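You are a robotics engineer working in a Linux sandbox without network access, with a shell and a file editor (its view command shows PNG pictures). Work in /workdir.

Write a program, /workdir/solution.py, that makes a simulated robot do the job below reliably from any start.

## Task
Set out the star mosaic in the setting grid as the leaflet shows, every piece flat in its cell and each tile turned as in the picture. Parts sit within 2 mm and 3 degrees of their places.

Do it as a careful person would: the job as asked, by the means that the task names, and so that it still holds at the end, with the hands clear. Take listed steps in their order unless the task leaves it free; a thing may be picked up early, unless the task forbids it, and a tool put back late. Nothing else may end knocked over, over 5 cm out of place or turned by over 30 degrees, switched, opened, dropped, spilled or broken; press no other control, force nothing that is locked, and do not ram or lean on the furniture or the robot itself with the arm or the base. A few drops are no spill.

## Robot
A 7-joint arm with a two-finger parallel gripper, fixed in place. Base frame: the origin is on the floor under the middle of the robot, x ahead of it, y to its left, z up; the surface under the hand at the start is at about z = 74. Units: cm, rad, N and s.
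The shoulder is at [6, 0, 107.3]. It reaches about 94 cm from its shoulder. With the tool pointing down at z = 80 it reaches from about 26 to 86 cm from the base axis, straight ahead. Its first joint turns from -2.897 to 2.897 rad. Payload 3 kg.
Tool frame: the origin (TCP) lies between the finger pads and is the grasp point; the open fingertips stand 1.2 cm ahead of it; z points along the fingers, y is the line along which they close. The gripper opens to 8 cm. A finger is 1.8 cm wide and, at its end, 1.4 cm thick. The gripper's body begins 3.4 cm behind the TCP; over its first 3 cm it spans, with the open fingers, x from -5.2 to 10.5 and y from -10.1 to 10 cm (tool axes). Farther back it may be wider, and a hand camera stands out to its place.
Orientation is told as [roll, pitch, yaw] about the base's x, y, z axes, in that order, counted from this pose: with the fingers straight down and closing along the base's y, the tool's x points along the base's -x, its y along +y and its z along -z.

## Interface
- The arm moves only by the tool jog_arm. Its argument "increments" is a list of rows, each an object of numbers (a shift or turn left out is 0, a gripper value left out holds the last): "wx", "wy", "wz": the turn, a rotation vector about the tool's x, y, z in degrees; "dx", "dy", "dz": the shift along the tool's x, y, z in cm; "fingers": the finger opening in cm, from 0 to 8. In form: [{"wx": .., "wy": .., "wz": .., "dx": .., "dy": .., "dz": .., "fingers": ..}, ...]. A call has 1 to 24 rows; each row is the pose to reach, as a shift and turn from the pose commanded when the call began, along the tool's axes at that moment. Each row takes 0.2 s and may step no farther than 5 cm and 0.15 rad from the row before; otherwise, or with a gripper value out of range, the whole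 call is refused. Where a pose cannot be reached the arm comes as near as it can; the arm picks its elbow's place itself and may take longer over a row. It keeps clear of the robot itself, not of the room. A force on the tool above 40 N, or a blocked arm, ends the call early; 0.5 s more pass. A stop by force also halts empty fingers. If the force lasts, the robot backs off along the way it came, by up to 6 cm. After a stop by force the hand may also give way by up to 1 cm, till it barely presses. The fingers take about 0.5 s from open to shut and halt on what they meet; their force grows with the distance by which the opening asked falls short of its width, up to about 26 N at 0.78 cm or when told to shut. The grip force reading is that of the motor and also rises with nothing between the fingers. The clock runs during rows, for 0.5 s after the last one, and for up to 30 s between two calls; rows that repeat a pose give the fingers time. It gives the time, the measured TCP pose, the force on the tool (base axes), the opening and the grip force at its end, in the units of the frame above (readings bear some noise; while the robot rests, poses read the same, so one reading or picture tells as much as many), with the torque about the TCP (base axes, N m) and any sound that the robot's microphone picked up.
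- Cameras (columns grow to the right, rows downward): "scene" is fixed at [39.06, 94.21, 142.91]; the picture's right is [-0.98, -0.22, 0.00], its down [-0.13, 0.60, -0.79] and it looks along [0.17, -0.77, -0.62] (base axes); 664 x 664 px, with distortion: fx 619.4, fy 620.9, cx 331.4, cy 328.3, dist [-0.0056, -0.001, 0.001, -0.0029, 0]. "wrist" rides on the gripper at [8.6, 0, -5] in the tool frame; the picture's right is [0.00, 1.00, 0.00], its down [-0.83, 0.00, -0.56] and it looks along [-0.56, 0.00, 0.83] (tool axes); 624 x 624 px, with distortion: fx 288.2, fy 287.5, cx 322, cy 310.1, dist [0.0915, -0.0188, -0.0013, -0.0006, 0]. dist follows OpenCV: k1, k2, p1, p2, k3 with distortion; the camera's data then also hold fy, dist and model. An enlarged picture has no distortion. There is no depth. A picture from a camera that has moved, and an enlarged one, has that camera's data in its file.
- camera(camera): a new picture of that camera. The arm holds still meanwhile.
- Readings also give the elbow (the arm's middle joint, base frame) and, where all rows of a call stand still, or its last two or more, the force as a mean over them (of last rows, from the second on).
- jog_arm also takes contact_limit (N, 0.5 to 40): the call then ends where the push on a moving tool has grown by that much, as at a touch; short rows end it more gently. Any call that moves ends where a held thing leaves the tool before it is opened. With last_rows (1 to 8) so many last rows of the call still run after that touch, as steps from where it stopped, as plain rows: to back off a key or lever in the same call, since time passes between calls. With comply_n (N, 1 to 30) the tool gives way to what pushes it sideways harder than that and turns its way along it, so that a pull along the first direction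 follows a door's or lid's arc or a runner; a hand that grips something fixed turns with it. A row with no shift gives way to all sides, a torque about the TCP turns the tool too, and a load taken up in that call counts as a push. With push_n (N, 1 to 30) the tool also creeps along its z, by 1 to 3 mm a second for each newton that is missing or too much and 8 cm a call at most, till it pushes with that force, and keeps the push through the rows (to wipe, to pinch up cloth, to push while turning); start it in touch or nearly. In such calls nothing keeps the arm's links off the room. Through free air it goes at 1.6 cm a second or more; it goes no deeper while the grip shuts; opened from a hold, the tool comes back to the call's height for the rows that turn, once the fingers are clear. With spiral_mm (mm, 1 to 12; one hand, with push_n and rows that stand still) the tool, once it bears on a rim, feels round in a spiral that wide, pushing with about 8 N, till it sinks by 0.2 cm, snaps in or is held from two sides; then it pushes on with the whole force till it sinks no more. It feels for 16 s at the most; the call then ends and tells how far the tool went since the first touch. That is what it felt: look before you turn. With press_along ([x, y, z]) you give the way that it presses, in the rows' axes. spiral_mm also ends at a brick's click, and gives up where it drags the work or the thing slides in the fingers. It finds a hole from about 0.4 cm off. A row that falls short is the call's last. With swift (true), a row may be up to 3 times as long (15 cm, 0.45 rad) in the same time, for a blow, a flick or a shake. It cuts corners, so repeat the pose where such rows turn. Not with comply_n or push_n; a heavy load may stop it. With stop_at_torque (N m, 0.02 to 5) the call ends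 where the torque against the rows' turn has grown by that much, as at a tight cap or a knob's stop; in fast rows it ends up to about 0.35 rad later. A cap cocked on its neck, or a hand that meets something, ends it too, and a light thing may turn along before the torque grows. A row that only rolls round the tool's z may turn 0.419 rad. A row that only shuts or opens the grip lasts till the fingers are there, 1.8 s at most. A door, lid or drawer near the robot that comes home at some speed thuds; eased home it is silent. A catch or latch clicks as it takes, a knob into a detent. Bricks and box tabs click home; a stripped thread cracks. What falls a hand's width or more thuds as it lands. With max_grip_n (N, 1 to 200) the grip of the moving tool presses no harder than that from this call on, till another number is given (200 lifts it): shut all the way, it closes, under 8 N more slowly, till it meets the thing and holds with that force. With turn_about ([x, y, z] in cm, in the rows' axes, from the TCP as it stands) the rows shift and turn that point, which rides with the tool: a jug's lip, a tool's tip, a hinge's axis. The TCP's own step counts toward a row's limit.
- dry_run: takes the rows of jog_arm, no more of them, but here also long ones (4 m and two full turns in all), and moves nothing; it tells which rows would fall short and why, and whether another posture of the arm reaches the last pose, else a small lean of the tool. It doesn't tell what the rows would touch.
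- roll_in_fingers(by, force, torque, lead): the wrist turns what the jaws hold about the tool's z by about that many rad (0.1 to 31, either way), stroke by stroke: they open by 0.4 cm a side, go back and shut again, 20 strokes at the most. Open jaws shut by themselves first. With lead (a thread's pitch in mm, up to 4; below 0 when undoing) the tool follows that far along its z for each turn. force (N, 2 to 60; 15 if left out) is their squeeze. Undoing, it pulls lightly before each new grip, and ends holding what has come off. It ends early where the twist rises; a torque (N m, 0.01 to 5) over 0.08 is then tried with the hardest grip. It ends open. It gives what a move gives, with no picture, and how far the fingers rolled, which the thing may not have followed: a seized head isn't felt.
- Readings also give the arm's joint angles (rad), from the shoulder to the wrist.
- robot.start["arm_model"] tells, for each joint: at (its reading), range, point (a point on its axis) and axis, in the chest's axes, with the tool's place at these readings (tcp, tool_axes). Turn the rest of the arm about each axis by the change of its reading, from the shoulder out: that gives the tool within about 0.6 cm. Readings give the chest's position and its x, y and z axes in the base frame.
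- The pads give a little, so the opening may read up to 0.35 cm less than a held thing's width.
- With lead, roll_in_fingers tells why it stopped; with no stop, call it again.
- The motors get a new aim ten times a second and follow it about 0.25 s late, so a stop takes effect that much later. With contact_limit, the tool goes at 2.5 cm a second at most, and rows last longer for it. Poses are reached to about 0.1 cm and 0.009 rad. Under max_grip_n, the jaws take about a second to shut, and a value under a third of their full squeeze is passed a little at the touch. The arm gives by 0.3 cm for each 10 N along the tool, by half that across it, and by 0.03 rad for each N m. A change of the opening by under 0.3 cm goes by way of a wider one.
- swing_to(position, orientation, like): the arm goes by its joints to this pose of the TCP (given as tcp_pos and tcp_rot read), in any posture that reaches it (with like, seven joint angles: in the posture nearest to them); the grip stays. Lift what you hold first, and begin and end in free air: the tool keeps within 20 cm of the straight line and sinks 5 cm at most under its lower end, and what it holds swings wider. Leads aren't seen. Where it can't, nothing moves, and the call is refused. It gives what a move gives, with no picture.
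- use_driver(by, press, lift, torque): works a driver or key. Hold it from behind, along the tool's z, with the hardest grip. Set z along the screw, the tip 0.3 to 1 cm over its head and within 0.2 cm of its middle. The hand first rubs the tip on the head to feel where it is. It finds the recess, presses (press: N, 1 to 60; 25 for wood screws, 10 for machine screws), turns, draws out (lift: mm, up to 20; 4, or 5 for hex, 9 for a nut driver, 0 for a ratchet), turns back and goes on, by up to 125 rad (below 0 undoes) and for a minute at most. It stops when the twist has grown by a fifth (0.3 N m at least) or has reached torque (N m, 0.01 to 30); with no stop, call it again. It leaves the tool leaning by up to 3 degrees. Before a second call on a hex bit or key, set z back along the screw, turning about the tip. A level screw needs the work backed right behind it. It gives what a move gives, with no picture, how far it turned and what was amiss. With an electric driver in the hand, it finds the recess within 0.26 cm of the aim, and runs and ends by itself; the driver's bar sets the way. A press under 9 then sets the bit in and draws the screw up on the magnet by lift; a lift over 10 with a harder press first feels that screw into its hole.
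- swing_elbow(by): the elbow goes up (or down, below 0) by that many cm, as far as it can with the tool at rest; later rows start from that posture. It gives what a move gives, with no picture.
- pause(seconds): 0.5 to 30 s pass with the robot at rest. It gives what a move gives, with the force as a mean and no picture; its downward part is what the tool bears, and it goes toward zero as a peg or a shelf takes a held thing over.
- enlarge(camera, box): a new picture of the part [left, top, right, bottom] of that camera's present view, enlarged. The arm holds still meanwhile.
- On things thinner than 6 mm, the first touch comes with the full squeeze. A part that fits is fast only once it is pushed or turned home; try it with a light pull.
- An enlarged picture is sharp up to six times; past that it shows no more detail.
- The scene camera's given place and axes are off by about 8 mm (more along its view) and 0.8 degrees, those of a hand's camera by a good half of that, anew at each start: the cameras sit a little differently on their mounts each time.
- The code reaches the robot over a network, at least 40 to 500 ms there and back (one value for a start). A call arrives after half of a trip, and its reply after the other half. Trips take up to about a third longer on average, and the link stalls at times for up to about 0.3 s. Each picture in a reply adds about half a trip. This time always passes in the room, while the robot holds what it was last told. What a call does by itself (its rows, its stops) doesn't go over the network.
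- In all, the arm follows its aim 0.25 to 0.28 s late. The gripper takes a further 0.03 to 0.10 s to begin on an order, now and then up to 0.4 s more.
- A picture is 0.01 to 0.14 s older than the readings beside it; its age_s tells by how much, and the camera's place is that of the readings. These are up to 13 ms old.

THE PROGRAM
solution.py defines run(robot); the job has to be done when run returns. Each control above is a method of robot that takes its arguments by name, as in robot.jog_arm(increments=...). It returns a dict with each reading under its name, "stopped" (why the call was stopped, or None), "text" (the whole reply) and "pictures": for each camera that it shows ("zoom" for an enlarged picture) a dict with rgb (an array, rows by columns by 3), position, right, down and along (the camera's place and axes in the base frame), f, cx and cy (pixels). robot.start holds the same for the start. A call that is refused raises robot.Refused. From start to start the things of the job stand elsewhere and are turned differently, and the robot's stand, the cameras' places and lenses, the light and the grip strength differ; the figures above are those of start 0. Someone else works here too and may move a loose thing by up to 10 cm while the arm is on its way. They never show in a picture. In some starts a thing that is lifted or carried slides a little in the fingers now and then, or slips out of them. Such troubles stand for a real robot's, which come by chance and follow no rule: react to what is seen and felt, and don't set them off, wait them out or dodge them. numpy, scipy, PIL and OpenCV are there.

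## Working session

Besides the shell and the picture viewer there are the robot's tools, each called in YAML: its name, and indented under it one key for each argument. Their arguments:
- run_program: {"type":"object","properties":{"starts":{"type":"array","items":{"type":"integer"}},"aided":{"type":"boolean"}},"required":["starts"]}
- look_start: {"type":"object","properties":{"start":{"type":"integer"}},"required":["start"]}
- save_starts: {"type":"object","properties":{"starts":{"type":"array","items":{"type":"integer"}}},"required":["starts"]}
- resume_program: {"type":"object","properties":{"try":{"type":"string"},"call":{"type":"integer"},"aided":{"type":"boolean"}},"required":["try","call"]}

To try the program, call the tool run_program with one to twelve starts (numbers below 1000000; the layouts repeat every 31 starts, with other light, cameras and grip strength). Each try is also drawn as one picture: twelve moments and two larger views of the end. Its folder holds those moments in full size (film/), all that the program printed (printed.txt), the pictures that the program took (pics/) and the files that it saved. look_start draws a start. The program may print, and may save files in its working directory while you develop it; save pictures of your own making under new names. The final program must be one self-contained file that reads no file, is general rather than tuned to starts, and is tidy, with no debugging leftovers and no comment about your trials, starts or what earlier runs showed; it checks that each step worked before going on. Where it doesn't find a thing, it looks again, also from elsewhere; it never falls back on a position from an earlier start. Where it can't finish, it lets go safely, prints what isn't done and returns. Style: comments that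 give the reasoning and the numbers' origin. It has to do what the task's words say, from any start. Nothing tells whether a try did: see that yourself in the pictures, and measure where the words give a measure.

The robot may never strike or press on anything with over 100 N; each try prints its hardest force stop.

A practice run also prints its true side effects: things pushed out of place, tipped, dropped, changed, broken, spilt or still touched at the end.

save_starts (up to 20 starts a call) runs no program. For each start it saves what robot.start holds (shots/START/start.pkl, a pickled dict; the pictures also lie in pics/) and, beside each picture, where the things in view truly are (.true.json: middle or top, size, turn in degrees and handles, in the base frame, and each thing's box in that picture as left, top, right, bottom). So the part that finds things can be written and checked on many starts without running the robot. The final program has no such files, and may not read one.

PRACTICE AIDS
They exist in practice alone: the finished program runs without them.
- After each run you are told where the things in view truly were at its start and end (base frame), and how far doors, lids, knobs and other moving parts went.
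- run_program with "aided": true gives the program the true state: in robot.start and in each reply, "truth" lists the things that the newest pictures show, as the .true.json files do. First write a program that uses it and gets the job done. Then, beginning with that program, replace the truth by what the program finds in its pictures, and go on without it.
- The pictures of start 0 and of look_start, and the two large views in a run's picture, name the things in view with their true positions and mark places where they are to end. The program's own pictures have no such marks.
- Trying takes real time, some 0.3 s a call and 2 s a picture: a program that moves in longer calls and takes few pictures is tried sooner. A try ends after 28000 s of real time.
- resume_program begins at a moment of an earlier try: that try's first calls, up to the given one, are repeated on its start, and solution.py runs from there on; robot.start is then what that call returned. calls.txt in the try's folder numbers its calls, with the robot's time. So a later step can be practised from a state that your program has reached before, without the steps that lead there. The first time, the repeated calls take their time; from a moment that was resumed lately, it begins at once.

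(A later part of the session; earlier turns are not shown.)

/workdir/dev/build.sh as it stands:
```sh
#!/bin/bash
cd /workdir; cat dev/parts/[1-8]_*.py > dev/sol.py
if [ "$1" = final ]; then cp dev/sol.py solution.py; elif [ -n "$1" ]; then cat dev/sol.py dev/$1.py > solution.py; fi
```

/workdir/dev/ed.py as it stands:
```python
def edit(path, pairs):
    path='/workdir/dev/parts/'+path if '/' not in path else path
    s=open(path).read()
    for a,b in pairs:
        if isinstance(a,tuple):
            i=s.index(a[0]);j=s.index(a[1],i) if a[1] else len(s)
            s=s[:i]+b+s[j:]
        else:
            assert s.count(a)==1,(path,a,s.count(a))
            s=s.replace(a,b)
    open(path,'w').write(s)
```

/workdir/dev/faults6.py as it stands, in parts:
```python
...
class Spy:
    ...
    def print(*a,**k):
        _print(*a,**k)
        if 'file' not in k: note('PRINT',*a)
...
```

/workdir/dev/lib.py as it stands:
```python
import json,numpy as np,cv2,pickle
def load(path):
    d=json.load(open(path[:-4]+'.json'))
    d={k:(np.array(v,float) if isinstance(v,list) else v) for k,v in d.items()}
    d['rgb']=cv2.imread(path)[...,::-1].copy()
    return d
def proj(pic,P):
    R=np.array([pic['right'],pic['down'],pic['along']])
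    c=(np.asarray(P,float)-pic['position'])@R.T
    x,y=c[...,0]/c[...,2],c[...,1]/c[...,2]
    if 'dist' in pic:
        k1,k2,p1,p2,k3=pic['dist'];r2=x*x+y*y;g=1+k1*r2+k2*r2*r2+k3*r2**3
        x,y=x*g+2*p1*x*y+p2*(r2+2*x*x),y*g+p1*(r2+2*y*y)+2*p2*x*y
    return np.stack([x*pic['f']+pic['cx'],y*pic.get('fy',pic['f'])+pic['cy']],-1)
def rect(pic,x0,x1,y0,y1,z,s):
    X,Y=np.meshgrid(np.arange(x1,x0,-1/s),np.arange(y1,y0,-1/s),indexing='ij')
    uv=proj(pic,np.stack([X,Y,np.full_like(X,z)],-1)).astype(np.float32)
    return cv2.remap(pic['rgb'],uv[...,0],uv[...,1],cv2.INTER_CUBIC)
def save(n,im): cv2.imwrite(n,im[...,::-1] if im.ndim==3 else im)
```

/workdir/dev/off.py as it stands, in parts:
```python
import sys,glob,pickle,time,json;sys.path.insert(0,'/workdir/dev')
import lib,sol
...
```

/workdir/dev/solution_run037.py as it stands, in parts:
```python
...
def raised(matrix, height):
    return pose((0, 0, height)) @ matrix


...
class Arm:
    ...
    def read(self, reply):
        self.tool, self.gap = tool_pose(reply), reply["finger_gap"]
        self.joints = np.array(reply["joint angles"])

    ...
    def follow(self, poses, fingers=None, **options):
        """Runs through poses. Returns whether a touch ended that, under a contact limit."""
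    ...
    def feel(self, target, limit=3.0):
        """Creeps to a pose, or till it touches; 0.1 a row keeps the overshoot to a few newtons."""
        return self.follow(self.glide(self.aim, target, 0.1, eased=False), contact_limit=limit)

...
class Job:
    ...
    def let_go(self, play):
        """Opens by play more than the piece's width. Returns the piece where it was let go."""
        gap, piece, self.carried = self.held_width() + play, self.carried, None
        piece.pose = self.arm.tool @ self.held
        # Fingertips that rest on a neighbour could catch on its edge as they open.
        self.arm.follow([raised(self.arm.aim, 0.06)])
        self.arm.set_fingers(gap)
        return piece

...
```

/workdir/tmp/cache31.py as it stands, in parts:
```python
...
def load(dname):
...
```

resume_program:
  try: "037_start237"
  call: 315
  aided: true

```text
start 237: the program ran to its end; ended at 571 s after 3 calls; force stops 1, the hardest at 40 N; side effects: none; picture: runs/038_start237/film.png
truly, at the start (base frame, cm): sun mosaic tile middle [49.7, 39.3, 74.5], turned 19.0 degrees; point mosaic tile middle [45.4, -11.5, 74.5], turned 119.0 degrees; point mosaic tile middle [63.8, 30.7, 74.5], turned 85.0 degrees; diamond mosaic tile middle [82.7, 38.0, 74.5], turned -93.0 degrees; border strip middle [71.6, 52.5, 74.5], turned -2.0 degrees; sun mosaic tile middle [65.6, -9.9, 74.5], turned -17.0 degrees; point mosaic tile middle [65.7, 38.8, 74.5], turned 87.0 degrees; point mosaic tile middle [49.1, -1.9, 74.5], turned 166.0 degrees; diamond mosaic tile middle [49.6, 30.9, 74.5], turned -20.0 degrees; border strip middle [73.4, 46.0, 74.5], turned -10.0 degrees; sun mosaic tile middle [81.1, 29.6, 74.5], turned 94.0 degrees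; point mosaic tile middle [81.6, -11.4, 74.5], turned -178.0 degrees; point mosaic tile middle [56.2, -12.1, 74.5], turned 81.0 degrees; diamond mosaic tile middle [73.0, -7.8, 74.5], turned -91.0 degrees; border strip middle [58.4, -26.4, 74.5], turned 8.0 degrees; sun mosaic tile middle [89.2, -14.5, 74.5], turned 57.0 degrees
truly, at the end (base frame, cm): sun mosaic tile middle [70.8, 12.6, 75.3], turned 0.0 degrees; point mosaic tile middle [65.6, 2.2, 75.3], turned -90.0 degrees; point mosaic tile middle [65.6, 17.8, 75.3], turned 0.0 degrees; diamond mosaic tile middle [82.7, 38.0, 74.5], turned -93.0 degrees; border strip middle [71.6, 52.5, 74.5], turned -2.0 degrees; sun mosaic tile middle [65.6, 12.6, 75.3], turned 90.0 degrees; point mosaic tile middle [70.8, 17.8, 75.3], turned 90.0 degrees; point mosaic tile middle [60.4, 7.4, 75.3], turned 90.0 degrees; diamond mosaic tile middle [49.6, 30.9, 74.5], turned -20.0 degrees; border strip middle [73.4, 46.0, 74.5], turned -10.0 degrees; sun mosaic tile middle [70.8, 7.4, 75.3], turned -90.0 degrees; point mosaic tile middle [60.4, 12.6, 75.3], turned -179.0 degrees; point mosaic tile middle [70.8, 2.2, 75.3], turned 180.0 degrees; diamond mosaic tile middle [73.0, -7.8, 74.5], turned -91.0 degrees; border strip middle [58.4, -26.4, 74.5], turned 8.0 degrees; sun mosaic tile middle [65.6, 7.4, 75.3], turned 180.0 degrees
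start [65.76, 2.3, 77.03] [0.0, 0.0, -1.571] [-0.9, -0.4, 0.5] [-0.02, -0.03, 0.01] 4.72 24.8 stopped in row 12: the force on the tool changed by as much as was asked; the commanded pose now lies on the row's line, as far along as the tool got
time: 568.2
tcp_pos: [65.76, 2.3, 77.03]
tcp_rot: [0.0, 0.0, -1.571]
wrist_force: [-0.9, -0.4, 0.5]
torque: [-0.02, -0.03, 0.01]
finger_gap: 4.72
grip_force: 24.8
joint angles: [0.349, 0.674, -0.297, 1.993, 0.372, 0.525, 1.361]
elbow: [31.08, 6.79, 127.22]
joints allow a turn about the tool's z of: [1.047, -5.934]
chest position: [0.0, -0.01, 107.29]
chest axes: [[1.0, 0.0, 0.0], [0.0, 1.0, 0.0], [0.0, 0.0, 1.0]]
stopped in row 12: the force on the tool changed by as much as was asked; the commanded pose now lies on the row's line, as far along as the tool got
raise [65.67, 2.24, 77.0] [0.0, 0.002, -1.571] [-0.3, 0.5, 0.4] [0.02, -0.01, 0.02] 4.72 24.9 None
open [65.67, 2.22, 77.01] [0.0, 0.002, -1.564] [-0.3, -1.5, 0.1] [0.02, -0.03, -0.01] 5.17 0.1 stopped in row 1: the force on the tool passed its limit at 40 N (the readings are from after the stop); the commanded pose is now the measured one
rest [65.68, 2.21, 77.01] [0.0, 0.002, -1.564] [-0.2, -0.2, 0.5] [-0.03, -0.03, -0.01] 5.17 0.1 None
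```

```bash
cd /workdir && cp dev/solution_run037.py solution.py
```

```text
(no output)
```

```bash
cd /workdir && cmp solution.py dev/solution_run037.py && echo same && sed -n 700,760p solution.py
```

```text
same


def tool_pose(reply):
    return pose(reply["tcp_pos"], Rotation.from_euler("xyz", reply["tcp_rot"]).as_rotvec()) @ DOWN


def upright(at, yaw):
    return flat(at, yaw) @ DOWN


class Arm:
    """Moves the tool between poses in the base frame.

    Rows count from the commanded pose, which no reading gives, so it is kept in aim.
    """

    def __init__(self, robot):
        self.robot = robot
        self.read(robot.start)
        self.aim = self.tool
        self.shoulder = np.add(robot.start["chest position"], robot.start["arm_model"]["point"][1])

    def read(self, reply):
        self.tool, self.gap = tool_pose(reply), reply["finger_gap"]
        self.joints = np.array(reply["joint angles"])

    def bearing(self, where):
        return np.arctan2(*(where[:2, 3] - self.shoulder[:2])[::-1])

    def wrist_turn(self, tool):
        """The tool's yaw from the arm's direction, counted so that it never crosses the stop."""
        middle = np.mean(YAW_RANGE)
        return middle + wrap(yaw_of(tool @ DOWN) - self.bearing(tool) - middle)

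    def spare_reach(self, tool):
        """How much farther the arm could stretch, from the lengths in its model.

        The sixth joint lies 20.7 behind the TCP and 8.8 to the side, at most 71.4 from
        the shoulder.
        """
        way = tool[:3, 3] - self.shoulder
        along = way @ tool[:3, 2]
        return 71.4 - np.hypot(along - 20.7, np.sqrt(way @ way - along ** 2) - 8.8)

    def reaches(self, tool):
        return self.spare_reach(tool) > 0.3 and YAW_RANGE[0] < self.wrist_turn(tool) < YAW_RANGE[1]

    def glide(self, start, end, step, turn=0.14, eased=True):
        """The poses of a straight move in steps up to these; yaw and lean change apart."""
        def parts(tool):
            yaw = self.bearing(tool) + self.wrist_turn(tool)
            return np.r_[tool[:3, 3], turn_of(tool @ DOWN @ flat((0, 0, 0), -yaw)), yaw]

        first, change = parts(start), parts(end) - parts(start)
        steps = max(np.linalg.norm(change[:3]) / step,
                    (np.linalg.norm(change[3:6]) + abs(change[6])) / turn, 0.1)
        # The eased move is 1.5 times as fast as its mean at its fastest.
        shares = np.linspace(0, 1, int(np.ceil(steps * (1.5 if eased else 1))) + 1)[1:]
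        if eased:
            shares = shares ** 2 * (3 - 2 * shares)
        return [pose(x[:3], x[3:6]) @ upright((0, 0, 0), x[6])
```

```bash
cd /workdir && cat > solution.py <<'E'
def show(n, r):
    print(n, r["tcp_pos"], r["tcp_rot"], r["wrist_force"], r["torque"], r["finger_gap"], r["grip_force"], r["stopped"])
def run(robot):
    show("raise", robot.jog_arm(increments=[{"dz": -0.13}]))
    show("open", robot.jog_arm(increments=[{"fingers": 5.4}, {}]))
    show("rest", robot.jog_arm(increments=[{}, {}]))
E
```

```text
(no output)
```

resume_program:
  try: "037_start237"
  call: 315
  aided: true

```text
start 237: the program ran to its end; ended at 571 s after 3 calls; force stops 0; side effects: none; picture: runs/039_start237/film.png
truly, at the start (base frame, cm): sun mosaic tile middle [49.7, 39.3, 74.5], turned 19.0 degrees; point mosaic tile middle [45.4, -11.5, 74.5], turned 119.0 degrees; point mosaic tile middle [63.8, 30.7, 74.5], turned 85.0 degrees; diamond mosaic tile middle [82.7, 38.0, 74.5], turned -93.0 degrees; border strip middle [71.6, 52.5, 74.5], turned -2.0 degrees; sun mosaic tile middle [65.6, -9.9, 74.5], turned -17.0 degrees; point mosaic tile middle [65.7, 38.8, 74.5], turned 87.0 degrees; point mosaic tile middle [49.1, -1.9, 74.5], turned 166.0 degrees; diamond mosaic tile middle [49.6, 30.9, 74.5], turned -20.0 degrees; border strip middle [73.4, 46.0, 74.5], turned -10.0 degrees; sun mosaic tile middle [81.1, 29.6, 74.5], turned 94.0 degrees; point mosaic tile middle [81.6, -11.4, 74.5], turned -178.0 degrees; point mosaic tile middle [56.2, -12.1, 74.5], turned 81.0 degrees; diamond mosaic tile middle [73.0, -7.8, 74.5], turned -91.0 degrees; border strip middle [58.4, -26.4, 74.5], turned 8.0 degrees; sun mosaic tile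 middle [89.2, -14.5, 74.5], turned 57.0 degrees
truly, at the end (base frame, cm): sun mosaic tile middle [70.8, 12.6, 75.3], turned 0.0 degrees; point mosaic tile middle [65.6, 2.2, 75.3], turned -90.0 degrees; point mosaic tile middle [65.6, 17.8, 75.3], turned 0.0 degrees; diamond mosaic tile middle [82.7, 38.0, 74.5], turned -93.0 degrees; border strip middle [71.6, 52.5, 74.5], turned -2.0 degrees; sun mosaic tile middle [65.6, 12.6, 75.3], turned 90.0 degrees; point mosaic tile middle [70.8, 17.8, 75.3], turned 90.0 degrees; point mosaic tile middle [60.4, 7.4, 75.3], turned 90.0 degrees; diamond mosaic tile middle [49.6, 30.9, 74.5], turned -20.0 degrees; border strip middle [73.4, 46.0, 74.5], turned -10.0 degrees; sun mosaic tile middle [70.8, 7.4, 75.3], turned -90.0 degrees; point mosaic tile middle [60.4, 12.6, 75.3], turned -179.0 degrees; point mosaic tile middle [70.8, 2.2, 75.3], turned -180.0 degrees; diamond mosaic tile middle [73.0, -7.8, 74.5], turned -91.0 degrees; border strip middle [58.4, -26.4, 74.5], turned 8.0 degrees; sun mosaic tile middle [65.6, 7.4, 75.3], turned 180.0 degrees
raise [65.71, 2.27, 77.11] [0.0, 0.0, -1.571] [0.3, 0.4, -0.4] [0.02, 0.01, 0.02] 4.72 24.9 None
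open [65.71, 2.27, 77.1] [0.0, 0.0, -1.571] [-0.1, 1.2, 0.4] [0.01, 0.01, 0.01] 5.41 0.1 None
rest [65.71, 2.27, 77.1] [0.0, 0.0, -1.571] [-0.2, -0.1, 0.9] [-0.01, -0.01, 0.02] 5.41 0.0 None
```

```bash
cd /workdir && cp dev/solution_run037.py solution.py && ls runs/*/log.pkl | tail -40
```

```text
runs/024_start131/log.pkl
runs/024_start132/log.pkl
runs/024_start133/log.pkl
runs/024_start49/log.pkl
runs/025_start126/log.pkl
runs/025_start134/log.pkl
runs/025_start135/log.pkl
runs/025_start136/log.pkl
runs/025_start137/log.pkl
runs/025_start138/log.pkl
runs/026_start134/log.pkl
runs/026_start136/log.pkl
runs/026_start139/log.pkl
runs/026_start140/log.pkl
runs/026_start141/log.pkl
runs/026_start142/log.pkl
runs/026_start143/log.pkl
runs/026_start155/log.pkl
runs/026_start156/log.pkl
runs/026_start157/log.pkl
runs/027_start158/log.pkl
runs/027_start159/log.pkl
runs/027_start160/log.pkl
runs/027_start161/log.pkl
runs/027_start162/log.pkl
runs/027_start163/log.pkl
runs/027_start164/log.pkl
runs/027_start165/log.pkl
runs/029_start158/log.pkl
runs/029_start160/log.pkl
runs/029_start161/log.pkl
runs/029_start163/log.pkl
runs/029_start164/log.pkl
runs/029_start165/log.pkl
runs/030_start158/log.pkl
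runs/030_start163/log.pkl
runs/031_start158/log.pkl
runs/031_start160/log.pkl
runs/031_start164/log.pkl
runs/031_start165/log.pkl
```

```bash
cd /workdir && cat > tmp/lift.py <<'E'
import sys;sys.path.insert(0,'/workdir/dev')
from off import *
R=[]
for f in sorted(glob.glob('/workdir/runs/0[123]*/log.pkl')):
    try: log=pickle.load(open(f,'rb'))
    except Exception as e: continue
    calls=[e for e in log if e[0]=='call']
    for i,e in enumerate(calls[:-8]):
        if e[1]!='jog_arm': continue
        rows=e[2]['increments']
        if len(rows)==1 and abs(rows[0].get('dz',0)+0.06)<0.004 and 'fingers' in calls[i+1][2].get('increments',[{}])[0]:
            a,b,c=calls[i-1][3],e[3],calls[i+1][3]
            if 'tcp_pos' not in a: continue
            if a['tcp_pos'][2]<76: continue
            # press height
            pr=[x[3]['tcp_pos'][2] for x in calls[i+2:i+9] if x[1]=='jog_arm' and 'contact_limit' in x[2]]
            R.append((int(f.split('/')[-2][:3]),bool(a['stopped']),a['tcp_pos'][2],b['tcp_pos'][2],a['wrist_force'][2],b['wrist_force'][2],bool(c['stopped']),pr[0] if pr else np.nan,a['finger_gap'],np.hypot(*np.subtract(a['tcp_pos'],b['tcp_pos'])[:2])))
R=np.array(R,float);print(len(R),np.unique(R[:,0]))
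for name,m in (('tile touched',(R[:,1]==1)&(R[:,8]>3)),('tile free',(R[:,1]==0)&(R[:,8]>3)),('strip touched',(R[:,1]==1)&(R[:,8]<3)),('strip free',(R[:,1]==0)&(R[:,8]<3))):
    r=R[m]
    if not len(r): continue
    P=(0,2,10,50,90,98,100)
    print(name,len(r),'stops',r[:,6].sum(),'riding',np.sum(r[:,7]>77.12))
    print('  z touch',np.percentile(r[:,2],P));print('  z lifted',np.percentile(r[:,3],P));print('  rise',np.percentile(r[:,3]-r[:,2],P));print('  F touch',np.percentile(r[:,4],P));print('  F lifted',np.percentile(r[:,5],P)); print('  side',np.percentile(r[:,9],P))
    for lo,hi in ((76,76.95),(76.95,77.02),(77.02,77.06),(77.06,77.1),(77.1,77.15),(77.15,78)):
        k=(r[:,3]>=lo)&(r[:,3]<hi);print('    ',lo,hi,k.sum(),'riding',np.sum(r[k,7]>77.12),'stops',r[k,6].sum())
E
python tmp/lift.py; grep -l "40 N" runs/03[2-5]*/printed.txt | xargs grep "40 N"
```

```text
2117 [16. 17. 18. 19. 20. 21. 22. 23. 24. 25. 26. 27. 29. 30. 31.]
tile touched 1318 stops 1.0 riding 10
  z touch [76.02 76.51 76.54 77.01 77.03 77.04 77.18]
  z lifted [76.09 76.52 76.61 77.07 77.11 77.13 77.26]
  rise [-0.05 -0.01  0.    0.07  0.1   0.12  0.22]
  F touch [-2.  -0.8 -0.4  0.3  1.1  1.5  3.5]
  F lifted [-2.1 -1.5 -1.1 -0.4  0.4  0.9  1.6]
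  side [0.    0.    0.    0.022 0.112 0.141 0.201]
     76 76.95 296 riding 1 stops 0.0
     76.95 77.02 130 riding 2 stops 1.0
     77.02 77.06 201 riding 0 stops 0.0
     77.06 77.1 288 riding 3 stops 0.0
     77.1 77.15 398 riding 2 stops 0.0
     77.15 78 5 riding 2 stops 0.0
tile free 429 stops 1.0 riding 0
  z touch [76.52 76.54 76.6  76.73 77.03 77.22 77.39]
  z lifted [76.52  76.546 76.628 76.79  77.022 77.233 77.47 ]
  rise [-0.04  -0.02  -0.01   0.02   0.12   0.134  0.18 ]
  F touch [-2.4   -1.5   -1.1   -0.4    0.4    1.544  2.8  ]
  F lifted [-1.7   -1.5   -1.1   -0.5    0.3    1.844  3.3  ]
  side [0.    0.    0.    0.01  0.09  0.126 0.15 ]
     76 76.95 365 riding 0 stops 0.0
     76.95 77.02 17 riding 0 stops 1.0
     77.02 77.06 12 riding 0 stops 0.0
     77.06 77.1 3 riding 0 stops 0.0
     77.1 77.15 8 riding 0 stops 0.0
     77.15 78 24 riding 0 stops 0.0
strip touched 363 stops 1.0 riding 22
  z touch [76.    76.402 77.01  77.02  77.04  77.118 77.35 ]
  z lifted [76.04 76.48 77.02 77.08 77.11 77.18 77.44]
  rise [-0.02  0.    0.    0.06  0.09  0.1   0.13]
  F touch [-2.  -1.  -0.5  0.2  0.9  1.4  1.9]
  F lifted [-2.1   -1.776 -1.38  -0.7    0.1    0.7    1.3  ]
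  side [0.    0.    0.    0.022 0.116 0.145 0.184]
     76 76.95 11 riding 0 stops 0.0
     76.95 77.02 13 riding 0 stops 0.0
     77.02 77.06 49 riding 2 stops 1.0
     77.06 77.1 179 riding 8 stops 0.0
     77.1 77.15 99 riding 7 stops 0.0
     77.15 78 12 riding 5 stops 0.0
strip free 7 stops 0.0 riding 1
  z touch [77.    77.002 77.012 77.04  77.858 78.756 78.98 ]
  z lifted [77.    77.002 77.012 77.07  77.854 78.747 78.97 ]
  rise [-0.01  -0.01  -0.01   0.     0.024  0.053  0.06 ]
  F touch [-1.2   -1.08  -0.6    1.3    6.98  12.596 14.   ]
  F lifted [-0.8   -0.752 -0.56   1.7    7.18  11.836 13.   ]
  side [0.    0.    0.    0.01  0.014 0.019 0.02 ]
     76 76.95 0 riding 0 stops 0.0
     76.95 77.02 1 riding 0 stops 0.0
     77.02 77.06 2 riding 0 stops 0.0
     77.06 77.1 2 riding 0 stops 0.0
     77.1 77.15 1 riding 1 stops 0.0
     77.15 78 0 riding 0 stops 0.0
step 4, point 1: stopped in row 1: the force on the tool passed its limit at 40 N (the readings are from after the stop); the commanded pose is now the measured one
```

```bash
cd /workdir && grep -ln "could catch on its edge" dev/parts/*.py && python - <<'E'
import sys,glob,os;sys.path.insert(0,'/workdir/dev')
from ed import edit
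name=[os.path.basename(f) for f in glob.glob('/workdir/dev/parts/7_*.py')][0]
edit(name,[('''        # Fingertips that rest on a neighbour could catch on its edge as they open.
        self.arm.follow([raised(self.arm.aim, 0.06)])
''','''        # Fingertips that rest on a neighbour could catch on its edge as they open. The lift is
        # less than the 0.1 to which poses are reached, so it is repeated till the reading shows it.
        resting = self.arm.tool[2, 3]
        for _ in range(3):
            self.arm.follow([raised(self.arm.aim, 0.06)])
            if self.arm.tool[2, 3] > resting + 0.035:
                break
''')])
E
dev/build.sh final && awk 'length>100' solution.py; diff dev/solution_run037.py solution.py; python -c "import ast;ast.parse(open('/workdir/solution.py').read())"
```

```text
dev/parts/7_job.py
1607,1608c1607,1613
<         # Fingertips that rest on a neighbour could catch on its edge as they open.
<         self.arm.follow([raised(self.arm.aim, 0.06)])
---
>         # Fingertips that rest on a neighbour could catch on its edge as they open. The lift is
>         # less than the 0.1 to which poses are reached, so it is repeated till the reading shows it.
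>         resting = self.arm.tool[2, 3]
>         for _ in range(3):
>             self.arm.follow([raised(self.arm.aim, 0.06)])
>             if self.arm.tool[2, 3] > resting + 0.035:
>                 break
```

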